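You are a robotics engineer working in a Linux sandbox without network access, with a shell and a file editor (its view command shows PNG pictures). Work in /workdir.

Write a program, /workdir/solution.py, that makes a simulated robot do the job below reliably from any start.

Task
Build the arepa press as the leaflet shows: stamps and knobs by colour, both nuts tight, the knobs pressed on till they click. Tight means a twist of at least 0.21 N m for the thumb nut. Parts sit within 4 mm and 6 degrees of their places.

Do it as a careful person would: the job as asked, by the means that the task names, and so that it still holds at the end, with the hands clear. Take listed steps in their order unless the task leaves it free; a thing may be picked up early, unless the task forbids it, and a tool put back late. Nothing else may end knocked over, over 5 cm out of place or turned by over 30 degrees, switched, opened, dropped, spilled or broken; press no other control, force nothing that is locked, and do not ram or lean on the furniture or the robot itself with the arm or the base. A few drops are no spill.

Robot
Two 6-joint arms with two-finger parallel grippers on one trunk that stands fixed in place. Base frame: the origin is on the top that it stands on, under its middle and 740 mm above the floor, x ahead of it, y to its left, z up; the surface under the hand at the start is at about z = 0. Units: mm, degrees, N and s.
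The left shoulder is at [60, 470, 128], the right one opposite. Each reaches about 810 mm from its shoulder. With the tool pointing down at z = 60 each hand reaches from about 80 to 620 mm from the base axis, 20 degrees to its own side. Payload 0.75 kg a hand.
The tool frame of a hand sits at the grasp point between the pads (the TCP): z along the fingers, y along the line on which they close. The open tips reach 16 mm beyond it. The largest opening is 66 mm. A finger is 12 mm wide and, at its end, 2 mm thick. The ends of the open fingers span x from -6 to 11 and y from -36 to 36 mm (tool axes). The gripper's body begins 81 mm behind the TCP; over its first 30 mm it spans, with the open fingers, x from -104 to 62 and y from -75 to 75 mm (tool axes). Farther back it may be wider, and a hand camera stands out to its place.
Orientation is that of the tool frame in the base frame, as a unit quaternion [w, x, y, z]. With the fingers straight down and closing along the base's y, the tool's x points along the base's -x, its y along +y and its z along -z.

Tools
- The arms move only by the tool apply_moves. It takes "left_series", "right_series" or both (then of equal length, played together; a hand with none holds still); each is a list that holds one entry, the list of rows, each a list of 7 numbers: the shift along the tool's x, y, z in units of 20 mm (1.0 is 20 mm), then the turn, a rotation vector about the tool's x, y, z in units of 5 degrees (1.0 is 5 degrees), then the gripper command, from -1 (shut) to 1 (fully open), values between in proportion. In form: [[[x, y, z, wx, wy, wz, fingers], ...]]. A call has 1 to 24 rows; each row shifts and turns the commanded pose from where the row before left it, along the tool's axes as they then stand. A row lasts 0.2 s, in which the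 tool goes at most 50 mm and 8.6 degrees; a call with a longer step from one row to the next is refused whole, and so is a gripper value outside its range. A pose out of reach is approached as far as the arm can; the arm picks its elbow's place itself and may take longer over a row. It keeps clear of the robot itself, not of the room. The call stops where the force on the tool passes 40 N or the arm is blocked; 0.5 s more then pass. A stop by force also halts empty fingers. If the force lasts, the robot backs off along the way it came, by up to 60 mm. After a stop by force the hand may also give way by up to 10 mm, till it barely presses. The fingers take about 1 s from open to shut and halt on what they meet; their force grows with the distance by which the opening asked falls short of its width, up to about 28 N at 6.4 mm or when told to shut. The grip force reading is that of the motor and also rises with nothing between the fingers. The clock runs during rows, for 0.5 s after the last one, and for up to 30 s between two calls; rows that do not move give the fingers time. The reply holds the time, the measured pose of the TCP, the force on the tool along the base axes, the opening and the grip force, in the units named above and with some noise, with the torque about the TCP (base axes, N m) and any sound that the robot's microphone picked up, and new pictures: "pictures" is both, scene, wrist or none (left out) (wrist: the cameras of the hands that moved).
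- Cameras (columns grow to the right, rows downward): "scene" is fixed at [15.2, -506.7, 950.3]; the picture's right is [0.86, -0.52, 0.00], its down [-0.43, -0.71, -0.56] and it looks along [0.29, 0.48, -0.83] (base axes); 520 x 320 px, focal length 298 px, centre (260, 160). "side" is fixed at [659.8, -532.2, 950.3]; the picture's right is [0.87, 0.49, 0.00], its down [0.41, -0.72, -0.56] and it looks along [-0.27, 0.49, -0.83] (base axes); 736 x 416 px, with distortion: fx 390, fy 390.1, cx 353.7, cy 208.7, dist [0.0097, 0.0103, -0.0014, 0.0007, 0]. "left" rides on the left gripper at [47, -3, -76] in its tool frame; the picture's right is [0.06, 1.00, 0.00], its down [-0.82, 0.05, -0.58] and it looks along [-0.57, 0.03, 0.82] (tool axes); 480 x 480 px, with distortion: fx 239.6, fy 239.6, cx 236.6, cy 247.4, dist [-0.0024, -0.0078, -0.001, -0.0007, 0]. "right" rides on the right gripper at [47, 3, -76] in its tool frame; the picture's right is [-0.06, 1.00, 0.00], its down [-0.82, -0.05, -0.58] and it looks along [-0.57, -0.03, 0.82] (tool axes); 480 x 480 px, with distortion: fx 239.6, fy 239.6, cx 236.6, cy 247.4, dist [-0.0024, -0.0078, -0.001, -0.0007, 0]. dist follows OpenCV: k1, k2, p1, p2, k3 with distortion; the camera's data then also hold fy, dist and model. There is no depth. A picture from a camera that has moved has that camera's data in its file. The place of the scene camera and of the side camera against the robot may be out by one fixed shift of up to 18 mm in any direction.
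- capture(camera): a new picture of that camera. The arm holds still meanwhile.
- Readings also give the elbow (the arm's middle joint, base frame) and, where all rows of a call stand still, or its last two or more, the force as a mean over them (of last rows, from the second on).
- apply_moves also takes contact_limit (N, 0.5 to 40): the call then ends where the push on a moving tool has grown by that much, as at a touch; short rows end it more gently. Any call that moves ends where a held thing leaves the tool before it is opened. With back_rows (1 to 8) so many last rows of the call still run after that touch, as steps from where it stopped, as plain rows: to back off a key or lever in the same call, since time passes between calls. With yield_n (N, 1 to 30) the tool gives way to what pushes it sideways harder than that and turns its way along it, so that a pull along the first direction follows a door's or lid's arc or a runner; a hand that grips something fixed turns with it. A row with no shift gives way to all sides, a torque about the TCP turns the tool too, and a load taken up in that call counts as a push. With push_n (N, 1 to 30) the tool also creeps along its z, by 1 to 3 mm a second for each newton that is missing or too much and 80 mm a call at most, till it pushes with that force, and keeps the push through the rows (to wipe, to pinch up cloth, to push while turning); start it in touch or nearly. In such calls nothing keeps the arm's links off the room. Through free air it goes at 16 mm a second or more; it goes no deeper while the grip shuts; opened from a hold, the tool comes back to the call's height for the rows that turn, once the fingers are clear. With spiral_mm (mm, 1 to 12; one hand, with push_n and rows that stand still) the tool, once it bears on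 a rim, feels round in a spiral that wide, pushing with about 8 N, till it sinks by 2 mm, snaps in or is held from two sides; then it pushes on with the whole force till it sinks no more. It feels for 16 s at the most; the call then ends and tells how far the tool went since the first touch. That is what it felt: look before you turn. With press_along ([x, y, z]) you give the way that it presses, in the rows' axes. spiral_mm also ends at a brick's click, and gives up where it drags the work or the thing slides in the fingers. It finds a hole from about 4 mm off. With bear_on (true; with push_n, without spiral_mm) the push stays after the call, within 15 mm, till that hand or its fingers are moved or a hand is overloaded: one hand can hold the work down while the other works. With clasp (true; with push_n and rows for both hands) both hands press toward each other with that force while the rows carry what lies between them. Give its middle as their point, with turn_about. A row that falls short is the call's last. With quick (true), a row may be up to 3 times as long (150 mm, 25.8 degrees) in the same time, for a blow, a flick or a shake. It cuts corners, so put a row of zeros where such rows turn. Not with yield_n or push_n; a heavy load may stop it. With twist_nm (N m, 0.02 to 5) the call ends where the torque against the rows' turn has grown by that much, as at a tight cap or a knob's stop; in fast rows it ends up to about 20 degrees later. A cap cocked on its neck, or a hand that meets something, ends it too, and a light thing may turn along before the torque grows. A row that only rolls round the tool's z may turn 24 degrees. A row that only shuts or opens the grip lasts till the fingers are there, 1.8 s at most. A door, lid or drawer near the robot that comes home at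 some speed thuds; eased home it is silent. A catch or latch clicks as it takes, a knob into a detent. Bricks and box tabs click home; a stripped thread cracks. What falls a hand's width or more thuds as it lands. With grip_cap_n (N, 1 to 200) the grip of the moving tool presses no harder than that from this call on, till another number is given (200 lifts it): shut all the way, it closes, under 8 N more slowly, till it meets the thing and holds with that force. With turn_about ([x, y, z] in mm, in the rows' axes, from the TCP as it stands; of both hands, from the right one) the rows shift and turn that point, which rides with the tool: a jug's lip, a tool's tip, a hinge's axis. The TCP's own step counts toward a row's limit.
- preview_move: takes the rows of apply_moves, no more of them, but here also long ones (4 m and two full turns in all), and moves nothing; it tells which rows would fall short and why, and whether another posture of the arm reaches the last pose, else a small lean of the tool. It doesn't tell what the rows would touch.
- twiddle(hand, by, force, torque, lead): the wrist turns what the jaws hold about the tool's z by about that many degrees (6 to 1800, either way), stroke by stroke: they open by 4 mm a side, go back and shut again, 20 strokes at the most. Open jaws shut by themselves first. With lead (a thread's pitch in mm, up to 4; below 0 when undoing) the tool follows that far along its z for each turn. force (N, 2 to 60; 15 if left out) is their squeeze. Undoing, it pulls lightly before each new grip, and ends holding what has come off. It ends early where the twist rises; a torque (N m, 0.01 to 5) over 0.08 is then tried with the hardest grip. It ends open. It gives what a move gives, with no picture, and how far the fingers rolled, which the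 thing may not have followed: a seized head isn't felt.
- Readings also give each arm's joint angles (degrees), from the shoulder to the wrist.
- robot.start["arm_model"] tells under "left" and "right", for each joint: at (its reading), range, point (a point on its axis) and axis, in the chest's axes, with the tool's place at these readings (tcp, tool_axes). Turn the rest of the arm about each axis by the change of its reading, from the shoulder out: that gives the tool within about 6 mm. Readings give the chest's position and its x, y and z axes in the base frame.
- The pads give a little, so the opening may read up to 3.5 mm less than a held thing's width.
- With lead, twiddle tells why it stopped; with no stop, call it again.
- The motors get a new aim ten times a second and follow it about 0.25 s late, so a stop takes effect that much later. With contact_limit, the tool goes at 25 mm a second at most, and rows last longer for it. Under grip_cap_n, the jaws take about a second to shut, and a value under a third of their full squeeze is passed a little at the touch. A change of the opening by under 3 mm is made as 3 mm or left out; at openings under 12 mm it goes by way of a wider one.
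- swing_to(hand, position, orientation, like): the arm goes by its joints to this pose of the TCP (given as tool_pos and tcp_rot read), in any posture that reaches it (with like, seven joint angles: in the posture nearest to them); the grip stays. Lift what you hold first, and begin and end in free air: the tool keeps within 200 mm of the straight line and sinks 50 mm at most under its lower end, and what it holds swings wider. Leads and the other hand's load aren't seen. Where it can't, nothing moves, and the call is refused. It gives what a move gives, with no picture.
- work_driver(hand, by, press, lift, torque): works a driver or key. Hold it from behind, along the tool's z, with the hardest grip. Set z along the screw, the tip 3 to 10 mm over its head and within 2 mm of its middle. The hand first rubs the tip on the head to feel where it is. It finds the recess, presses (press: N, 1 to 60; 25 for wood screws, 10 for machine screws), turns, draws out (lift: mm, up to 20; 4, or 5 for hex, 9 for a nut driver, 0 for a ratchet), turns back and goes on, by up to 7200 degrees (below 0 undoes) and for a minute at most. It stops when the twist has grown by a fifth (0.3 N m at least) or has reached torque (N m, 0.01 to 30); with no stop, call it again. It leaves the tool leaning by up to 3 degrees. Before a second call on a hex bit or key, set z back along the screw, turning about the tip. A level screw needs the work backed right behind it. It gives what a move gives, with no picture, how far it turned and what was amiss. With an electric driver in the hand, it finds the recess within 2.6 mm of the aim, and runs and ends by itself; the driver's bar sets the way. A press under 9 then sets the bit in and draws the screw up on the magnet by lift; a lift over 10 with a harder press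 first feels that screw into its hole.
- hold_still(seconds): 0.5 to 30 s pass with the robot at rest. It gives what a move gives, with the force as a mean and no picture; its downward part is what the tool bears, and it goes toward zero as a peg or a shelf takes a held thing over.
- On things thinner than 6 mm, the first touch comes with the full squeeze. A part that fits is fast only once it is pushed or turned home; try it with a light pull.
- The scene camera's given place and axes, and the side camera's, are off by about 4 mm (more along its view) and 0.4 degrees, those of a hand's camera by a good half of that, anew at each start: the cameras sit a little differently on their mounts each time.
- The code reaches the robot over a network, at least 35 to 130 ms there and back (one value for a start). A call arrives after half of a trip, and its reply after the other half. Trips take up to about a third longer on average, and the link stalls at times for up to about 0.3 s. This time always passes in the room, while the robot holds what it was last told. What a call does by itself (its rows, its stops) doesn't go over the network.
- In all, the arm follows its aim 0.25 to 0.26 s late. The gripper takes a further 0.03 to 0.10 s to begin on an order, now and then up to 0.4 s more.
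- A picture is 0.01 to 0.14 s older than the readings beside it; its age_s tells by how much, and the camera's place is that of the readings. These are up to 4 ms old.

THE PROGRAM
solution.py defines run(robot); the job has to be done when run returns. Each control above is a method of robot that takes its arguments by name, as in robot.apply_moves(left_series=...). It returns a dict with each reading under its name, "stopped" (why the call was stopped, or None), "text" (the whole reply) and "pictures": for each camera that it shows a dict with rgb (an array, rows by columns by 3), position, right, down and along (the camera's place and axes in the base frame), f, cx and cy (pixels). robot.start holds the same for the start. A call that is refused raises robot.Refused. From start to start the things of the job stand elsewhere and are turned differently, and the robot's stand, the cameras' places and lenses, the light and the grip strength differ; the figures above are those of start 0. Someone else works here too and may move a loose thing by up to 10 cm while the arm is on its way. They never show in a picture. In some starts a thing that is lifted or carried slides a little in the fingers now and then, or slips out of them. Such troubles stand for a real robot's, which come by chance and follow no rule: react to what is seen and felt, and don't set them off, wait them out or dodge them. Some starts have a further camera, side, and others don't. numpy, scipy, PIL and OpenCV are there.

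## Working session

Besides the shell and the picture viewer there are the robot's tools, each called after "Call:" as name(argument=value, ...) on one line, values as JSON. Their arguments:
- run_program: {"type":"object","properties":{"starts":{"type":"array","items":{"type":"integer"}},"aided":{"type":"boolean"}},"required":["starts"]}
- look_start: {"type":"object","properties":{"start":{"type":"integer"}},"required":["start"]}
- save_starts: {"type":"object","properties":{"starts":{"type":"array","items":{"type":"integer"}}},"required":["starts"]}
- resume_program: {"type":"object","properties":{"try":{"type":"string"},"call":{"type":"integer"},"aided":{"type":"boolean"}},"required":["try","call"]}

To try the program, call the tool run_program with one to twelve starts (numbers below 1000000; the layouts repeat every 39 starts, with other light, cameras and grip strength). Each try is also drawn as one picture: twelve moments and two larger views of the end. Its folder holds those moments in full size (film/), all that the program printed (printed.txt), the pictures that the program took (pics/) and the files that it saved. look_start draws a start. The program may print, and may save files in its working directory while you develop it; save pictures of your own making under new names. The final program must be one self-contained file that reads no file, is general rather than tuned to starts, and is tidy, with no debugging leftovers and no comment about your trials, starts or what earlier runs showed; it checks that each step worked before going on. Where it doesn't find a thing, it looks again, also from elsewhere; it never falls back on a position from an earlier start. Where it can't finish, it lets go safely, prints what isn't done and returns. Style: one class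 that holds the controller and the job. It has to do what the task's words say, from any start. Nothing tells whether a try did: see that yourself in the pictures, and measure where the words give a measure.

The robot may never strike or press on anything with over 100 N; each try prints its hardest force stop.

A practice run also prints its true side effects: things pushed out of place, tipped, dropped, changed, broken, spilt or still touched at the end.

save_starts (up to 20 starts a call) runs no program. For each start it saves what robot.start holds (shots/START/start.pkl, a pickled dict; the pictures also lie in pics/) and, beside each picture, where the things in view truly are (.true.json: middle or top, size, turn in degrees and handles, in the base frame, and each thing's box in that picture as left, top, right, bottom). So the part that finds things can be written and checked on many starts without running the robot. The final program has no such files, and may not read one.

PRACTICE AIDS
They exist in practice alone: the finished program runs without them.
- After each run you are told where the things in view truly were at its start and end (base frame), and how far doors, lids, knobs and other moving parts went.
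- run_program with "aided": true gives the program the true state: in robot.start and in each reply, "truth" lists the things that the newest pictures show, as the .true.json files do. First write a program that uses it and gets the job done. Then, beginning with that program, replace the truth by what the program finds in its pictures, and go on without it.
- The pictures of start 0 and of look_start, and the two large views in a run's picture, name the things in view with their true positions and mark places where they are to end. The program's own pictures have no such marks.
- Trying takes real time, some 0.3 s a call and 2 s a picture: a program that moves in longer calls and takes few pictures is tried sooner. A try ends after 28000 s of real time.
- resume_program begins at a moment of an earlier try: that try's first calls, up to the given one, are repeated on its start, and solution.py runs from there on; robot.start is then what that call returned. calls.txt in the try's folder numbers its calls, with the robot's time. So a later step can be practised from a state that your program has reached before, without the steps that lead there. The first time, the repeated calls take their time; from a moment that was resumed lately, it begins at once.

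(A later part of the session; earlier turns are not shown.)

```bash
cd /workdir && ls && wc -l src/* && cat mk && cat src/a_geom.py src/b_view.py
```

```text
__pycache__
c10.py
c11.py
c12.py
c13.py
c14.py
c15.py
c16.py
c17.py
c18.py
c2.py
c3.py
c4.py
c5.py
c6.py
c7.py
c8.py
c9.py
calib.py
dev_base.py
dv.py
e.py
ed.py
f1.py
f2.py
f3.py
g1.py
kin.py
ln
m2.py
mk
mock.py
nt
ov.py
pics
runs
s1.py
s2.py
s3.py
s4.py
s5.py
s6.py
shots
solution.py
src
start0
tmp
tools.py
  181 src/a_geom.py
  220 src/b_view.py
  412 src/c_shapes.py
  193 src/d_plan.py
  314 src/e_move.py
  504 src/f_job.py
   48 src/z_dev.py
 1872 total
#!/bin/bash
cd /workdir; cat src/[a-f]_*.py src/z_dev.py > solution.py; printf '%s\n' "$@" >> solution.py; python -m py_compile solution.py
"""Builds the arepa press: rings, stamps, sleeves, bridge, thumb nuts and knobs, in the leaflet's order.

Both hands first survey the bench. The bed, whose shape is known, serves as the target that calibrates
each arm. Every part is then found again from close by, picked, measured in the fingers together with
the bed, fitted, and checked by eye. Lengths are in mm, angles in radians unless a name says otherwise.
"""
import itertools
from math import acos, atan2, cos, degrees, hypot, pi, radians, sin
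from types import SimpleNamespace

import cv2
import numpy as np
from scipy.optimize import least_squares
from scipy.spatial import KDTree
from scipy.spatial.transform import Rotation

# ---------------------------------------------------------------- geometry

UP = np.array([0.0, 0.0, 1.0])
norm = np.linalg.norm
inv = np.linalg.inv


def rot(vector):
    return cv2.Rodrigues(np.asarray(vector, float))[0]


def rotvec(R):
    return Rotation.from_matrix(R).as_rotvec()


def rot_x(a):
    return np.array([[1, 0, 0], [0, cos(a), -sin(a)], [0, sin(a), cos(a)]])


def rot_y(a):
    return np.array([[cos(a), 0, sin(a)], [0, 1, 0], [-sin(a), 0, cos(a)]])


def rot_z(a):
    return np.array([[cos(a), -sin(a), 0], [sin(a), cos(a), 0], [0, 0, 1]])


def pose(position=(0, 0, 0), R=None):
    T = np.eye(4)
    T[:3, 3] = position
    if R is not None:
        T[:3, :3] = R
    return T


def carry(T, points):
    return np.asarray(points, float) @ T[:3, :3].T + T[:3, 3]


def raised(T, height):
    return pose(UP * height) @ T


def nudged(T, step, pivot):
    """T shifted by step[:3] and turned by step[3:] about the pivot."""
    R = rot(step[3:])
    return pose(pivot + step[:3] - R @ pivot, R) @ T


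def step_between(A, B, pivot):
    """The step for which nudged(A, step, pivot) is B."""
    D = B @ inv(A)
    return np.r_[carry(D, pivot) - pivot, rotvec(D[:3, :3])]


def tilt_deg(T):
    return degrees(acos(np.clip(T[2, 2], -1, 1)))


def heading(T):
    return atan2(T[1, 0], T[0, 0])


def levelled(T):
    """The pose on the bench's top that is nearest to T."""
    return pose(T[:3, 3] * (1, 1, 0), rot_z(heading(T)))


def pointing_down(yaw_deg, lean_deg=0.0):
    """Tool axes with the fingers down, leaning toward the yaw direction, and the camera behind them."""
    return rot_z(radians(yaw_deg)) @ rot_y(radians(-lean_deg)) @ np.diag([-1.0, 1.0, -1.0])


# ---------------------------------------------------------------- arms

JOINTS = [0, 1, 3, 4, 5, 6]
FLANGE = np.array([[0.0, 0, 1], [0, 1, 0], [-1, 0, 0]])
# Expected size of an arm's errors: joint offsets, base shift, tool shift, tool turn, sag of three joints.
ERROR_SIZE = np.r_[np.radians([2.5] * 6), [6.0] * 3, [3.0] * 3, np.radians([0.6] * 2), np.radians([0.5] * 3)]


def make_arm(model, chest):
    """Links and joint conventions of an arm, with angles that are zero when it points straight ahead."""
    points = np.array(model["point"])[JOINTS] + chest
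    tcp = np.array(model["tcp"]) + chest
    links = norm(np.diff([points[1], points[2], points[4], tcp], axis=0), axis=1)
    arm = SimpleNamespace(shoulder=points[1], links=links, error=np.zeros(len(ERROR_SIZE)))
    angles = inverse(arm, pose(tcp, np.array(model["tool_axes"]).T))
    arm.sign = np.sign((chain(arm, angles)[2] * np.array(model["axis"])[JOINTS]).sum(1))
    arm.zero = np.radians(np.array(model["at"])[JOINTS]) - arm.sign * angles
    limits = (np.radians(np.array(model["range"])[JOINTS]) - arm.zero[:, None]) * arm.sign[:, None]
    arm.low, arm.high = limits.min(1), limits.max(1)
    return arm


def chain(arm, a):
    """The tool's pose at the joint angles a, and a point and the direction of each joint's axis."""
    base = rot_z(a[0])
    upper, fore = base @ rot_y(a[1]), base @ rot_y(a[1] + a[2])
    hand = fore @ rot_x(a[3]) @ rot_y(a[4])
    elbow = arm.shoulder + upper[:, 0] * arm.links[0]
    wrist = elbow + fore[:, 0] * arm.links[1]
    tool = pose(wrist + hand[:, 0] * arm.links[2], hand @ rot_x(a[5]) @ FLANGE)
    points = np.array([arm.shoulder, arm.shoulder, elbow, wrist, wrist, wrist])
    return tool, points, np.array([UP, base[:, 1], base[:, 1], fore[:, 0], hand[:, 1], hand[:, 0]])


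def forward(arm, a):
    return chain(arm, a)[0]


def jacobian(arm, a):
    tool, points, axes = chain(arm, a)
    return np.vstack([np.cross(axes, tool[:3, 3] - points).T, axes.T])


def inverse(arm, T):
    """Joint angles (elbow up) for a tool pose, or None beyond the arm's reach."""
    upper, fore, hand = arm.links
    wrist = T[:3, 3] - T[:3, 2] * hand - arm.shoulder
    bend = (wrist @ wrist - upper ** 2 - fore ** 2) / (2 * upper * fore)
    if abs(bend) >= 1:
        return None
    azimuth, bend = atan2(wrist[1], wrist[0]), acos(bend)
    lift = -atan2(wrist[2], hypot(wrist[0], wrist[1])) - atan2(fore * sin(bend), upper + fore * cos(bend))
    M = (rot_z(azimuth) @ rot_y(lift + bend)).T @ T[:3, :3] @ FLANGE.T
    pitch = acos(min(1.0, max(-1.0, M[0, 0])))
    return np.array([azimuth, lift, bend, atan2(M[1, 0], -M[2, 0]), pitch, atan2(M[0, 1], M[0, 2])])


def joint_error(error, a):
    """What the true joint angles have over their readings: offsets, and sag under the links' weight."""
    upper, fore = cos(a[1]), cos(a[1] + a[2])
    return error[:6] + np.array([0, error[14] * (upper + fore), error[15] * fore, 0, error[16] * cos(a[1] + a[2] + a[4]), 0])


def tool_error(error):
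    return pose(error[9:12], rot([error[12], error[13], 0]))


def true_pose(arm, a, error=None):
    """Where the tool truly is when the joints read a."""
    error = arm.error if error is None else error
    return pose(error[6:9]) @ forward(arm, a + joint_error(error, a)) @ tool_error(error)


def readings_for(arm, T):
    """The joint readings at which the tool truly is at T, or None."""
    a = inverse(arm, pose(-arm.error[6:9]) @ T @ inv(tool_error(arm.error)))
    return None if a is None else a - joint_error(arm.error, a - joint_error(arm.error, a))


def read_pose(reply, hand):
    w, x, y, z = reply[hand + "_tcp_rot"]
    return pose(reply[hand + "_tool_pos"], Rotation.from_quat([x, y, z, w]).as_matrix())


def read_joints(arm, reply, hand):
    """The joint readings, refined by the finer reading of the tool's position."""
    a = (np.radians(np.array(reply[hand + "_joint angles"])[JOINTS]) - arm.zero) * arm.sign
    tool, weight = forward(arm, a), np.array([1 / 0.12] * 3 + [1 / 0.0012] * 3)
    miss = step_between(tool, read_pose(reply, hand), tool[:3, 3])
    system = np.vstack([jacobian(arm, a) * weight[:, None], np.eye(6) / 0.001])
    return a + np.linalg.lstsq(system, np.r_[miss * weight, np.zeros(6)], rcond=None)[0]


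# ---------------------------------------------------------------- pictures

COLOURS = ("yellow", "red", "green", "blue")


def make_view(picture, tool_read):
    """A hand camera's picture with its lens, its given mount on the tool and its feature maps."""
    u, _, vt = np.linalg.svd(np.array([picture["right"], picture["down"], picture["along"]]).T)
    rgb = cv2.GaussianBlur(picture["rgb"].astype(np.float32), (0, 0), 0.7)
    rgb *= 160 / max(float(np.percentile(rgb[:190:4, ::4, 1], 65)), 20.0)
    return SimpleNamespace(
        rgb=rgb, maps={}, mount=inv(tool_read) @ pose(picture["position"], u @ vt),
        focal=np.array([picture["f"], picture.get("fy", picture["f"])]),
        centre=np.array([picture["cx"], picture["cy"]]), dist=np.array(picture.get("dist", np.zeros(5)), float),
        free=np.ones(rgb.shape[:2], np.uint8))


def altered(view, **changes):
    return SimpleNamespace(**{**vars(view), "free": view.free.copy(), **changes})


def feature(view, name):
    """A map that is high on things of the named look; a clear edge in it is a step of about 0.3."""
    if name not in view.maps:
        r, g, b = cv2.split(view.rgb)
        top = np.maximum(np.maximum(r, g), b) + 15
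        view.maps[name] = {
            "yellow": lambda: (np.minimum(r * 0.8, g) - b - np.maximum(0, 0.6 * r - g)) / top,
            "red": lambda: (r - np.maximum(1.6 * g - 0.6 * b, b)) / top,
            "green": lambda: (g - np.maximum(r, b)) / top * 1.3,
            "blue": lambda: (b - np.maximum(r, g * 0.9)) / top,
            "steel": lambda: (b - r) / top * 2,
            "hollow": lambda: -np.log(b + 25),
            "dark": lambda: -top / 160,
        }[name]()
    return view.maps[name]


def distort(view, x, y):
    k1, k2, p1, p2, k3 = view.dist
    r2 = np.minimum(x * x + y * y, 3.0)
    gain = 1 + r2 * (k1 + r2 * (k2 + r2 * k3))
    return np.stack([x * gain + 2 * p1 * x * y + p2 * (r2 + 2 * x * x),
                     y * gain + p1 * (r2 + 2 * y * y) + 2 * p2 * x * y], -1)


def project(view, points):
    X = (np.asarray(points, float) - view.camera[:3, 3]) @ view.camera[:3, :3]
    depth = np.maximum(X[..., 2], 2.0)
    return distort(view, X[..., 0] / depth, X[..., 1] / depth) * view.focal + view.centre


def lift_pixel(view, pixel, height):
    """The point at this height that a pixel shows; None if the pixel looks too level or upward."""
    seen = (np.asarray(pixel, float) - view.centre) / view.focal
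    ray = view.camera[:3, :3] @ np.r_[2 * seen - distort(view, *seen), 1.0]
    if ray[2] > -0.25 * norm(ray):
        return None
    return view.camera[:3, 3] + ray * (height - view.camera[2, 3]) / ray[2]


def sample(image, uv, interpolation=cv2.INTER_LINEAR, border=cv2.BORDER_REPLICATE):
    uv = np.asarray(uv, np.float32)
    grid = uv.reshape(-1, uv.shape[-2] if uv.ndim > 2 else 1, 2)
    values = cv2.remap(image, grid, None, interpolation, borderMode=border)
    return values.reshape(uv.shape[:-1] + image.shape[2:])


def level_grid(x0, x1, y0, y1, z, cell):
    x, y = np.meshgrid(np.arange(x0, x1, cell), np.arange(y0, y1, cell), indexing="ij")
    return np.stack([x, y, np.full_like(x, z)], -1).astype(float)


def visible(mask, uv):
    return sample(mask, uv, cv2.INTER_NEAREST, cv2.BORDER_CONSTANT) > 0


def cover(mask, view, points, margin=3):
    """Clears the mask where a convex body with these corners stands in the picture."""
    hull = cv2.convexHull(np.clip(project(view, points), -3000, 3000).round().astype(np.int32))
    cv2.fillConvexPoly(mask, hull, 0)
    if margin:
        cv2.polylines(mask, [hull], True, 0, 2 * margin)


# ---------------------------------------------------------------- fitting shapes to edges

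def circle(centre, radius, count=24):
    """Points and directions of a level circle, with its inside on the left."""
    a = np.arange(count) * 2 * pi / count
    return (np.stack([np.cos(a), np.sin(a), 0 * a], 1) * radius + centre,
            np.stack([-np.sin(a), np.cos(a), 0 * a], 1))


def segment(start, end, spacing):
    start, end = np.array(start, float), np.array(end, float)
    count = max(2, int(norm(end - start) / spacing))
    along = (np.arange(count)[:, None] + 0.5) / count
    return start + (end - start) * along, np.tile((end - start) / norm(end - start), (count, 1))


def rectangle(x0, x1, y0, y1, z, spacing):
    corners = [(x0, y0, z), (x1, y0, z), (x1, y1, z), (x0, y1, z)]
    sides = [segment(corners[i], corners[(i + 1) % 4], spacing) for i in range(4)]
    return np.vstack([side[0] for side in sides]), np.vstack([side[1] for side in sides])


def silhouette(view, T, corners, spacing=3.0):
    """Points and directions along the outline of a convex body, as this view sees it at the pose T."""
    uv = project(view, carry(T, corners)).astype(np.float32)
    order = cv2.convexHull(uv, clockwise=True, returnPoints=False).ravel()
    order = np.r_[order, order[0]]
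    run = np.r_[0, np.cumsum(norm(np.diff(uv[order], axis=0), axis=1))]
    at = np.linspace(0, run[-1], int(np.clip(run[-1] / spacing, 24, 90)), endpoint=False)
    points = np.stack([np.interp(at, run, corners[order, k]) for k in range(3)], 1)
    directions = np.roll(points, -1, 0) - np.roll(points, 1, 0)
    return points, directions / np.maximum(norm(directions, axis=1), 1e-6)[:, None]


def edge_response(view, look, uv, normal, offsets):
    """How strongly an edge of this look shows at each offset (px) along each point's outward normal."""
    image = view.rgb if look == "any" else feature(view, look)
    side = np.stack([-normal[:, 1], normal[:, 0]], 1)[:, None]

    def profile(shift):
        at = uv[:, None] + normal[:, None] * (offsets + shift)[:, None]
        return sum(sample(image, at + k * side) for k in (-1, 0, 1)) / 3

    blur_shift = -0.7 if look == "hollow" else 0.0
    step = profile(blur_shift - 0.8) - profile(blur_shift + 0.8)
    return norm(step, axis=-1) / 200 if look == "any" else step


def edges_in_view(view, T, edges):
    """Of a list of (look, points, directions), the points that can be seen, with their pixels and normals."""
    for look, points, directions in edges:
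        world = carry(T, points)
        uv = project(view, world)
        along = project(view, world + directions @ T[:3, :3].T * 0.2) - uv
        normal = np.stack([-along[:, 1], along[:, 0]], 1) / np.maximum(norm(along, axis=1), 1e-6)[:, None]
        seen = visible(view.free, uv)
        if seen.any():
            yield look, points[seen], uv[seen], normal[seen]


def match_edges(view, T, edges, reach):
    """For each model point in view: the point, the nearest clear edge within reach px, its normal and strength."""
    offsets = np.arange(-reach - 0.5, reach + 0.51, 0.5)
    found = []
    for look, points, uv, normal in edges_in_view(view, T, edges):
        response = edge_response(view, look, uv, normal, offsets)
        inner = response[:, 1:-1]
        peaks = np.where((inner >= response[:, :-2]) & (inner >= response[:, 2:]) & (inner > 0), inner, 0)
        best = (np.sqrt(peaks) * (1 - 0.5 * (offsets[1:-1] / reach) ** 2)).argmax(1)
        rows = np.arange(len(best))
        before, peak, after = (response[rows, best + k] for k in range(3))
        fine = np.clip(0.5 * (before - after) / np.minimum(before - 2 * peak + after, -1e-9), -1, 1)
        found.append((points, uv + normal * (offsets[best + 1] + 0.5 * fine)[:, None], normal, peaks[rows, best]))
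    return [np.concatenate(column) for column in zip(*found)]


def edge_slopes(view, world, normal, pivot):
    """How far (px) each point moves along its normal for a unit of each component of a step."""
    across = (project(view, world + np.vstack([np.zeros(3), np.eye(3) * 0.05])[:, None]) * normal).sum(-1)
    slope = (across[1:] - across[0]).T / 0.05
    return np.column_stack([slope, np.cross(world - pivot, slope)])


def scan_pose(views, guess, model, ways, pivot):
    """Tries steps along the given ways, as (component, reach, count), in all combinations; returns the pose with the most edges."""
    shares = np.array(list(itertools.product(*[np.linspace(-1, 1, count) for _, _, count in ways])))
    units = np.array([np.eye(6)[k] * (reach if k < 3 else radians(reach)) for k, reach, _ in ways])
    offsets = np.arange(-40, 40.1, 0.5)
    for scale in (1.0, 0.3):
        steps, score = shares * scale @ units, np.zeros(len(shares))
        for view in views:
            for look, points, uv, normal in edges_in_view(view, guess, model(view, guess)):
                response = np.maximum(edge_response(view, look, uv, normal, offsets), 1e-4).astype(np.float32)
                response = np.tanh(response / 0.06) * (response / cv2.dilate(response, np.ones((1, 7)))) ** 2
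                moved = steps @ edge_slopes(view, carry(guess, points), normal, pivot).T
                index = np.clip((moved + 40.25) * 2, 0, len(offsets) - 1).astype(int)
                score += response[np.arange(len(uv)), index].sum(1) - 0.06 * len(uv) * scale * norm(shares, axis=1)
        guess = nudged(guess, steps[score.argmax()], pivot)
    return guess


def fit_pose(views, guess, model, spread, reaches, pivot=None, start=None):
    """Moves a model from its guessed pose till its edges lie on those of the pictures.

    model(view, T) gives the edges; spread is the guess's uncertainty (shift, and turn about the pivot).
    The result holds the pose, how many points were in view, the share of them that found their edge,
    and the information that the pictures gave about the step."""
    pivot = guess[:3, 3] if pivot is None else pivot
    step = np.zeros(6) if start is None else step_between(guess, start, pivot)
    for reach in reaches:
        T = nudged(guess, step, pivot)
        matched = [(view, match_edges(view, T, model(view, T), reach)) for view in views]
        matched = [(view, matches) for view, matches in matched if matches]
        if sum(len(matches[0]) for _, matches in matched) < 10:
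            return SimpleNamespace(pose=guess, count=0, support=0.0, information=np.zeros((6, 6)))
        strength = np.concatenate([matches[3] for _, matches in matched])
        trust = np.clip(strength / 0.05 - 0.5, 0, 1) / (0.5 + 0.15 * reach) ** 2
        for _ in range(3):
            T, rows = nudged(guess, step, pivot), []
            for view, (points, edge, normal, _) in matched:
                world = carry(T, points)
                rows.append(np.column_stack([edge_slopes(view, world, normal, pivot + step[:3]),
                                             ((project(view, world) - edge) * normal).sum(1)]))
            J, miss = np.vstack(rows)[:, :6], np.vstack(rows)[:, 6]
            weight = trust / (1 + (miss / (0.5 * reach)) ** 2) ** 2
            information = J.T @ (J * weight[:, None])
            step = step - np.linalg.solve(information + np.diag(spread ** -2.0), J.T @ (weight * miss) + step / spread ** 2)
    hits = (abs(miss) < 1.2) & (strength > 0.04)
    return SimpleNamespace(pose=nudged(guess, step, pivot), count=len(hits), support=hits.mean(), information=information)


def spread_of(shift, turn_deg):
    return np.r_[np.broadcast_to(shift, 3), np.radians(np.broadcast_to(turn_deg, 3))].astype(float)
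```

```bash
cd /workdir && cat src/c_shapes.py
```

```text
# ---------------------------------------------------------------- shapes

PLATE_Z = 21.0
POCKET_X = (-108.0, -36.0, 36.0, 108.0)
POST_X = (-162.0, 162.0)
LABEL_Y = -42.05

BED_EDGES = (
    [(colour, *rectangle(x - 29.75, x + 29.75, LABEL_Y - 8.4, LABEL_Y + 8.4, PLATE_Z, 5)) for colour, x in zip(COLOURS, POCKET_X)]
    + [("any", *circle((x, 0, PLATE_Z), 29.0)) for x in POCKET_X]
    + [("any", *rectangle(-180, 180, -54, 50, PLATE_Z, 7))])


BRIDGE_SIZE = (360.0, 34.0, 12.0)
BRIDGE_HOLES = POST_X[:1] + POCKET_X + POST_X[1:]
BRIDGE_TOP = rectangle(-180, 180, -17, 17, 12, 6)
BRIDGE_EDGES = [("any", *BRIDGE_TOP)] + [("any", *circle((x, 0, 12), 6.0, 12)) for x in BRIDGE_HOLES]

LABEL_ROW = np.array([(x, LABEL_Y, PLATE_Z) for x in POCKET_X])
# The leaflet stands on a slope; its frame lies on the bench, in the middle of its foot. It shows four coloured discs.
LEAFLET_ROW = np.array([(x, 26.5, 46.0) for x in (47.0, 83.0, 119.0, 155.0)])
LEAFLET_HALF_WIDTH, LEAFLET_HEIGHT, LEAFLET_SLOPE = 212.0, 270.0, radians(60)
LEAFLET_EDGES = [(look, points @ rot_x(LEAFLET_SLOPE).T, directions @ rot_x(LEAFLET_SLOPE).T) for look, points, directions in
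                 [(colour, *circle((x, 53, 0), 11, 16)) for colour, x in zip(COLOURS, LEAFLET_ROW[:, 0])]
                 + [("any", *rectangle(-210, 211, 7, 309, 0, 25))]]

# The round parts, each as convex pieces given by (radius, height) steps. A part's frame is in the middle of its foot.
PROFILES = {
    "ring": [[(28, 0), (28, 28)]],
    "stamp": [[(24, 0), (24, 13), (23, 14)], [(10, 14), (10, 44)], [(5, 44), (5, 112)]],
    "sleeve": [[(12, 0), (12, 55)]],
    "nut": [[(14.3, 4), (15.3, 5.5), (15.3, 16), (14.3, 17.5)], [(9, 0), (9, 4)]],
    "knob": [[(16, 0), (16, 12)], [(15, 12), (19, 16), (19, 23), (13, 30)]],
}
BODIES = {kind: [np.vstack([circle((0, 0, z), r, 32)[0] for r, z in piece]) for piece in pieces] for kind, pieces in PROFILES.items()}
# The tilts (degrees) at which a part that has fallen over comes to rest; the first is on its side.
FALLEN_TILTS = {"ring": (90,), "stamp": (101,), "sleeve": (90,), "nut": (90, 180), "knob": (76, 180)}
SUNK_STAMP = [np.vstack([circle((0, 0, z), 24.5, 32)[0] for z in (27.9, 28)])]
BODIES["bridge"] = [np.array(list(itertools.product((-180.0, 180.0), (-17.0, 17.0), (0.0, 12.0))))]
RING_MOUTH = circle((0, 0, 27.5), 25.6, 64)
NUT_INSERT = circle((0, 0, 18), 5.6, 24)
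# What shows only from below, as (look, points, directions): the nut's brass boss and the knob's hole.
UNDERSIDES = {kind: (look, points, -directions) for kind, look, (points, directions) in (
    ("nut", "yellow", circle((0, 0, 0), 8.5, 30)), ("knob", "dark", circle((0, 0, 0), 4.5, 24)))}


def resting(kind, spot, yaw, tilt):
    """The pose of a part that rests over a spot at this tilt (degrees), with its top toward the yaw direction."""
    R = rot_z(yaw) @ rot_y(radians(tilt))
    body = np.vstack(BODIES[kind]) @ R.T
    return pose(spot - (*(body.min(0) + body.max(0))[:2] / 2, body[:, 2].min()), R)


def ring_edges(view, T, sunk=False):
    """Both edges of a ring's rim, and what can be seen of its foot from inside and, unless it is sunk, from outside."""
    eye = carry(inv(T), view.camera[:3, 3])
    edges = [("any", *circle((0, 0, 27.4), radius, 44)) for radius in (25.7, 27.6)]
    points, directions = circle((0, 0, 0), 25.7, 64)
    seen = norm((points + (eye - points) * 28 / eye[2])[:, :2], axis=1) < 23.7
    edges.append(("any", points[seen], directions[seen]))
    points, directions = circle((0, 0, 0), 27.9, 64)
    seen = ((eye - points) * points).sum(1) > 110
    edges.append(("any", points[seen & (not sunk)], directions[seen & (not sunk)]))
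    return [edge for edge in edges if len(edge[1])]


def part_model(kind, colour, state="loose"):
    """The function that gives a part's edges in a view, when it is loose, fallen, held or fitted."""
    if kind == "ring":
        return lambda view, T: [("hollow", *RING_MOUTH)] if state == "loose" else ring_edges(view, T, state == "fitted")
    if kind == "bridge":
        return lambda *_: BRIDGE_EDGES
    pieces = SUNK_STAMP if (kind, state) == ("stamp", "fitted") else BODIES[kind] if state == "fallen" else BODIES[kind][:2]
    looks = {"nut": ("dark", "yellow"), "stamp": (colour, colour, "any")}.get(kind, [colour or "dark"] * 2)

    def outline(view, T):
        eye = carry(inv(T), view.camera[:3, 3])
        edges = [("yellow", *NUT_INSERT)] if kind == "nut" and state != "loose" and eye[2] > 0.5 * norm(eye) else []
        if kind in UNDERSIDES and eye[2] < -0.4 * norm(eye):
            edges.append(UNDERSIDES[kind])
        for look, piece in zip(looks, pieces):
            points, directions = silhouette(view, T, piece)
            keep = np.ones(len(points), bool)
            for other in pieces:
                if other is not piece:
                    keep &= ~inside_outline(project(view, carry(T, other)), project(view, carry(T, points)))
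            edges.append((look, points[keep], directions[keep]))
        return [edge for edge in edges if len(edge[1])]

    return outline


def inside_outline(corners, uv):
    hull = cv2.convexHull(corners.astype(np.float32), clockwise=False)[:, 0]
    sides, to_point = np.roll(hull, -1, 0) - hull, uv[:, None] - hull
    return (sides[:, 0] * to_point[..., 1] - sides[:, 1] * to_point[..., 0] > -0.7 * norm(sides, axis=1)).all(1)


def finger_outline(opening, side):
    """Corners of one finger's outline in the tool frame: outer back, tip (three corners), inner back."""
    corners = np.array([(12.1, 13.1, -7.9), (7.4, 1.6, 17.1), (7.4, 0, 17.1), (-2.5, 0, 17), (-17.1, 4, -23)])
    return (corners + (0, opening / 2, 0)) * (1, side, 1)


def finger_edges(opening):
    edges = []
    for side in (1, -1):
        corners = finger_outline(opening, side)
        for i in (0, 2, 3):
            points, directions = segment(corners[i], corners[i + 1], norm(corners[i] - corners[i + 1]) / 14.5)
            edges.append(("dark", points[2:-2], directions[2:-2] * side))
    return edges


def hide_fingers(view, tool, opening):
    for side in (1, -1):
        root = (np.array([(19.6, 31.5, -48), (-36, 9, -75), (-42, 120, -75), (14, 120, -27), (14, 25, -27)])
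                + (0, opening / 2, 0)) * (1, side, 1)
        cover(view.free, view, carry(tool, np.vstack([finger_outline(opening, side), root[:3]])))
        cover(view.free, view, carry(tool, root))


# ---------------------------------------------------------------- finding things

def blobs(view, look, least):
    """Centre (px) and area of each patch with this look that lies clear of the fingers."""
    mask = (feature(view, look) > (-0.48 if look == "dark" else 0.2)).astype(np.uint8)
    mask = cv2.morphologyEx(mask, cv2.MORPH_CLOSE, np.ones((3, 3))) & view.free
    _, _, stats, centres = cv2.connectedComponentsWithStats(mask)
    return [(centre, area) for centre, area in zip(centres[1:], stats[1:, cv2.CC_STAT_AREA]) if area > least]


def colour_rows(view, marks):
    """Poses of a thing that bears a yellow, red, green and blue mark in a row, with the marks seen and their pixels."""
    spots = []
    for index, colour in enumerate(COLOURS):
        points = [lift_pixel(view, centre, marks[0, 2]) for centre, _ in blobs(view, colour, 30)]
        spots.append([(index, point) for point in points if point is not None][:12])
    rows = []
    for row in itertools.chain(itertools.product(*spots), itertools.product(*spots[:3]), itertools.product(*spots[1:])):
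        seen, points = marks[[index for index, _ in row]], np.array([point for _, point in row])
        x = seen[:, 0] - seen[:, 0].mean()
        along = x @ points / (x @ x)
        cost = norm(points - points.mean(0) - np.outer(x, along), axis=1).max() / np.ptp(x) * 3 + abs(norm(along) - 1)
        if cost < 0.6 and along[1] < -0.7 * norm(along):
            R = rot_z(atan2(along[1], along[0]))
            rows.append(SimpleNamespace(cost=cost - 0.1 * len(row), pose=pose(points.mean(0) - R @ seen.mean(0), R),
                                        marks=seen, pixels=project(view, points)))
    return sorted(rows, key=lambda row: row.cost)


def find_bed(view):
    """Looks for the bed by its labels, without trust in the camera's pose. Returns its pose in this view, or None."""
    pivot, spread = view.camera[:3, 3], spread_of(10, 3)
    for row in colour_rows(view, LABEL_ROW)[:3]:
        def misses(step):
            seen = project(view, carry(nudged(row.pose, step * spread, pivot), row.marks))
            return np.r_[(seen - row.pixels).ravel() / 2, step]

        guess = nudged(row.pose, least_squares(misses, np.zeros(6), loss="soft_l1").x * spread, pivot)
        bed = fit_bed(view, guess, spread, 8)
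        if bed is not None:
            return bed
    return None


def fit_bed(view, guess, spread, reach):
    """The bed as this view has it, or None. What that tells about the arm is kept with the view."""
    pivot = view.camera[:3, 3]
    rough = fit_pose([view], guess, lambda *_: BED_EDGES[:4], spread, (reach, reach, 0.6 * reach), pivot)
    fit = fit_pose([view], guess, lambda *_: BED_EDGES, spread, (0.7 * reach, 3, 2, 1.5), pivot, rough.pose)
    view.bed_fit = fit
    if fit.count * fit.support < 50 or fit.support < 0.7:
        return None
    doubt = inv(fit.information / 4 + np.diag(spread_of(100, 30) ** -2.0)) + np.diag(spread_of(0.6, 0.15) ** 2)
    view.fix = SimpleNamespace(hand=view.hand, joints=view.joints, mount=view.mount, root=np.linalg.cholesky(inv(doubt)).T,
                               camera_in_bed=inv(fit.pose) @ view.camera)
    return fit.pose


def find_moved_bed(view, last):
    """The bed in a view whose camera is trusted, some way from where it last was; or None."""
    slid = scan_pose([view], last, lambda *_: BED_EDGES[:4], [(0, 16, 17), (1, 16, 17), (5, 6, 13)], view.tool[:3, 3])
    for guess in [slid] + [row.pose for row in colour_rows(view, LABEL_ROW)[:3]]:
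        bed = fit_bed(view, guess, spread_of((6, 6, 2), (0.4, 0.4, 2)), 8)
        if bed is not None:
            return bed
    return None


def find_leaflet(views, bed):
    """The leaflet's pose from its row of coloured discs, or None."""
    rows = [row for view in views for row in colour_rows(view, LEAFLET_ROW)[:3] if carry(inv(bed), row.pose[:3, 3])[1] > 70]
    fits = []
    for row in sorted(rows, key=lambda row: row.cost)[:8]:
        discs = carry(row.pose, LEAFLET_ROW.mean(0))
        near = [view for view in views if norm(view.camera[:3, 3] - discs) < 480]
        fits.append(fit_pose(near, row.pose, lambda *_: LEAFLET_EDGES, spread_of((15, 15, 0.1), (0.01, 0.01, 4)), (10, 8, 5, 3), discs))
    best = max(fits, key=lambda fit: fit.support, default=None)
    return best.pose if best and best.support > 0.35 else None


def ring_spots(view):
    """Places on the bench where this view shows a dark hollow as wide as a ring."""
    x, y = view.camera[:2, 3]
    grid = level_grid(x - 400, x + 400, y - 400, y + 400, 27.5, 2.0)
    uv = project(view, grid)
    hollow, seen = sample(feature(view, "hollow"), uv), visible(view.free, uv)
    slopes = np.gradient(hollow)
    size = np.hypot(*slopes) + 0.04
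    offsets = np.mgrid[-15:16, -15:16] * 2.0
    radius = np.hypot(*offsets) + 1e-6
    band = np.exp(-((radius - 25.0) / 1.5) ** 2)
    score = sum(cv2.filter2D(slope / size * seen, -1, -offset / radius * band / band.sum()) for slope, offset in zip(slopes, offsets))
    return [grid[i, j] * (1, 1, 0) for i, j in np.argwhere((score > 0.22) & (score == cv2.dilate(score, np.ones((15, 15)))))]


def blob_spots(view, kind, colour):
    """Places on the bench where this view shows a patch of the part's colour and about its size."""
    body, spots = BODIES[kind][0] if kind == "stamp" else np.vstack(BODIES[kind]), []
    for centre, area in blobs(view, colour or "dark", 40):
        point = lift_pixel(view, centre, np.ptp(body[:, 2]) / 2 + 2 * (kind == "stamp"))
        if point is not None and norm(point - view.camera[:3, 3]) < 520:
            outline = cv2.convexHull(project(view, body + point * (1, 1, 0)).astype(np.float32))
            if 0.4 < area / cv2.contourArea(outline) < 1.9:
                spots.append(point * (1, 1, 0))
    return spots


def sight_part(view, kind, colour, spot, spread=(6, 6, 1.0), reach_mm=5.0):
    """Fits a round part that stands upright near the spot. The result's quality is near 1 for a true find."""
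    model = part_model(kind, colour)
    reach = float(np.clip(reach_mm * view.focal[0] / norm(spot - view.camera[:3, 3]), 3, 12))
    fit = fit_pose([view], pose(spot), model, spread_of(spread, 0.2), (reach, 0.6 * reach, 2.5, 2))
    fit.share = fit.count / sum(len(edge[1]) for edge in model(view, fit.pose))
    fit.quality = fit.support * min(1.0, 0.3 + fit.share)
    return fit


def find_round_parts(views, kind, colour, allowed):
    """All upright parts of one kind on the bench, best first, as (score, position). allowed(spot) screens places."""
    groups = []
    for view in views:
        for spot in ring_spots(view) if kind == "ring" else blob_spots(view, kind, colour):
            if not allowed(spot):
                continue
            fit = sight_part(view, kind, colour, spot)
            if fit.quality > 0.6:
                group = next((group for group in groups if norm(group[0][1] - fit.pose[:3, 3]) < 16), None)
                if group is None:
                    groups.append(group := [])
                group.append((fit.quality ** 4 * min(fit.count, 60) / 60, fit.pose[:3, 3] * (1, 1, 0)))
    found = [(max(score for score, _ in group) + 0.1 * sum(score for score, _ in group),
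              np.average([spot for _, spot in group], axis=0, weights=[score ** 3 for score, _ in group])) for group in groups]
    return sorted(found, key=lambda item: -item[0])


def patches(view, kind, colour):
    """Centres (px) of the patches that have about the size of this part, whichever way it lies, with their places on the bench."""
    extent = np.ptp(np.vstack(BODIES[kind][:2]), axis=0)
    found = []
    for centre, area in blobs(view, colour or "dark", 40):
        point = lift_pixel(view, centre, 18.0)
        if point is not None and norm(point - view.camera[:3, 3]) < 480:
            depth = (point - view.camera[:3, 3]) @ view.camera[:3, 2]
            size = area * (depth / view.focal[0]) ** 2 * depth / norm(point - view.camera[:3, 3])
            if 0.28 < size / (extent[0] * extent.max()) < 1.4:
                found.append((centre, point))
    return found


def stray_spots(views, kind, colour):
    """Places where several of the views show a patch like this part; those seen most often come first."""
    points = np.array([point for view in views for _, point in patches(view, kind, colour)]).reshape(-1, 3)
    spots = []
    while len(points):
        near = norm(points[:, None] - points, axis=2) < 22
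        group = near[near.sum(1).argmax()]
        spots.append(points[group].mean(0))
        points = points[~group]
    return spots


def fit_stray(views, kind, colour, spot):
    """Fits a part that lies any way up near a spot, in close views from several sides. None if they don't show it."""
    system, aim, showing = np.diag([1e-3, 1e-3, 0.01]), np.array([1e-3, 1e-3, 0.01]) * spot, []
    for view in views:
        centre, point = min(patches(view, kind, colour), key=lambda patch: norm(patch[1] - spot), default=(None, None))
        if centre is not None and norm(point - spot) < 35:
            ray = (point - view.camera[:3, 3]) / norm(point - view.camera[:3, 3])
            across = np.eye(3) - np.outer(ray, ray)
            system, aim, showing = system + across, aim + across @ point, showing + [view]
    if len(showing) < 2:
        return None
    middle, own_middle = np.linalg.solve(system, aim), UP * np.vstack(BODIES[kind][:2])[:, 2].mean()
    model, spread = part_model(kind, colour, "fallen"), spread_of(5, 12)

    def merit(fit):
        return fit.count * (fit.support - 0.55)

    turns = [rot_z(radians(yaw)) @ rot_y(radians(tilt)) for tilt in (0, 45, 80, 105, 140, 180) for yaw in range(0, 360, 20 if tilt % 180 else 360)]
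    rough = [fit_pose(showing, pose(middle - R @ own_middle, R), model, spread, (6, 3), middle) for R in turns]
    fits = [fit_pose(showing, fit.pose, model, spread, (4, 3, 2), middle) for fit in sorted(rough, key=merit)[-6:] + [rough[0], rough[-1]]]
    for fit in fits:
        singly = [fit_pose([view], fit.pose, model, spread_of(1.0, 0.1), (2.5, 2), middle) for view in showing]
        fit.support = sum(one.count * one.support for one in singly) / max(1, sum(one.count for one in singly))
    best = max(fits, key=merit)
    best.pose = settled(kind, best.pose)
    return best if best.support > 0.5 else None


def settled(kind, T):
    """A seen pose with its y axis level; if it is near one in which the part rests on the bench, that one."""
    if kind == "sleeve" and T[2, 2] < 0:
        T = T @ pose(UP * PROFILES[kind][0][-1][1], rot_x(pi))
    yaw, tilt, body = atan2(T[1, 2], T[0, 2]), tilt_deg(T), carry(T, np.vstack(BODIES[kind]))
    rest = min((0,) + FALLEN_TILTS[kind], key=lambda rest: abs(rest - tilt))
    if body[:, 2].min() < 6 and abs(rest - tilt) < (35 if kind == "nut" else 16):
        return resting(kind, (body.min(0) + body.max(0)) * (0.5, 0.5, 0), yaw, rest)
    return pose(T[:3, 3], rot_z(yaw) @ rot_y(radians(tilt)))


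def find_bridge(views, allowed):
    """The bridge, as the longest band of steel on the bench, fitted in all views; None if there is none."""
    cell = 3.0
    grid = level_grid(-60, 720, -510, 510, 18.0, cell)
    total, weight = np.zeros(grid.shape[:2]), np.full(grid.shape[:2], 1e-3)
    for view in views:
        uv, steel = project(view, grid), feature(view, "steel")
        near = visible(view.free, uv) * np.clip(2 - norm(grid - view.camera[:3, 3], axis=-1) / 300, 0, 1)
        total += near * np.clip(sample(steel, uv) - np.median(steel[:190:4, ::4]), -0.1, 0.3)
        weight += near
    evidence = (total / weight * allowed(grid)).astype(np.float32)
    x, y = np.mgrid[-66:67, -66:67] * cell
    best = (0.0, None)
    for yaw in np.radians(np.arange(-180, 0, 2)):
        along, across = abs(x * cos(yaw) + y * sin(yaw)), abs(y * cos(yaw) - x * sin(yaw))
        bar, around = (along < 180) & (across < 16), (along < 195) & (across < 33)
        score = cv2.filter2D(evidence, -1, (bar / bar.sum() - (around & ~bar) / (around & ~bar).sum()).astype(np.float32),
                             borderType=cv2.BORDER_CONSTANT)
        if score.max() > best[0]:
            best = (score.max(), pose(grid.reshape(-1, 3)[score.argmax()] - 12 * UP, rot_z(yaw)))
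    if best[0] < 0.06:
        return None
    fits = [fit_bridge(views, raised(best[1], height) @ pose(R=rot_x(radians(roll))), spread_of(6, 3))
            for height, roll in ((-6, 0), (6, 0), (0, 22), (0, -22))]
    fit = max(fits, key=lambda fit: fit.support)
    return fit if fit.support > 0.45 else None


def fit_bridge(views, guess, spread):
    views = [view for view in views if norm(view.camera[:3, 3] - guess[:3, 3]) < 480]
    rough = fit_pose(views, guess, lambda *_: [("steel", *BRIDGE_TOP)], spread, (8, 6, 4))
    return fit_pose(views, guess, lambda *_: BRIDGE_EDGES, spread, (3, 2, 2), start=rough.pose)


def find_clutter(views):
    """Points of the middle of the bench at which all views see something other than its bare top."""
    grid = level_grid(30, 680, -480, 480, 6.0, 6.0).reshape(-1, 3)
    bare = np.zeros(len(grid), bool)
    for view in views:
        shade = feature(view, "hollow")
        sharp = cv2.dilate(np.hypot(*np.gradient(cv2.GaussianBlur(shade, (0, 0), 0.8))), np.ones((9, 9)))
        uv = project(view, grid)
        bare |= visible(view.free, uv) & (norm(grid - view.camera[:3, 3], axis=1) < 430) & (sample(sharp, uv) < 0.025)
    return grid[~bare]


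def calibrate(arms, fixes):
    """Sets the errors of both arms so that all their sights of the bed agree; returns the bed's pose."""
    count = len(ERROR_SIZE)

    def unpack(x):
        errors = {hand: x[3 + i * count:3 + (i + 1) * count] * ERROR_SIZE for i, hand in enumerate(arms)}
        return pose((x[0], x[1], 0), rot_z(x[2] / 200)), errors

    def misses(x, trust):
        bed, errors = unpack(x)
        out = [x[3:]]
        for fix, weight in zip(fixes, trust):
            camera = true_pose(arms[fix.hand], fix.joints, errors[fix.hand]) @ fix.mount
            out.append(weight * fix.root @ step_between(bed @ fix.camera_in_bed, camera, camera[:3, 3]))
        return np.concatenate(out)

    middle = np.median([true_pose(arms[fix.hand], fix.joints) @ fix.mount @ inv(fix.camera_in_bed) for fix in fixes], axis=0)
    x = np.r_[middle[:2, 3], heading(middle) * 200, np.concatenate([arm.error / ERROR_SIZE for arm in arms.values()])]
    trust = np.ones(len(fixes))
    for _ in range(3):
        x = least_squares(misses, x, args=(trust,), max_nfev=4).x
        left = misses(x, np.ones(len(fixes)))[2 * count:].reshape(-1, 6)
        trust = 1 / (1 + (left ** 2).sum(1) / 25)
    bed, errors = unpack(x)
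    for hand, arm in arms.items():
        arm.error = errors[hand]
    arm.misses = left
    return bed


KIT = ([("bridge", None, 1)] + [(kind, colour, 1) for kind in ("stamp", "knob") for colour in COLOURS]
       + [("ring", None, 4), ("sleeve", None, 2), ("nut", None, 2)])
LEAST_SCORE = {"ring": 0.6, "stamp": 0.25, "knob": 0.25, "sleeve": 0.25, "nut": 0.3}


def has_fallen(part):
    return part.kind != "bridge" and tilt_deg(part.pose) > 20


def new_part(kind, colour, where):
    """A part on the map. Its aim is the x of the place on the bed that it is meant for, and its slot the same once it is there."""
    return SimpleNamespace(kind=kind, colour=colour, pose=where, slot=None, aim=None, in_hand=None)
```

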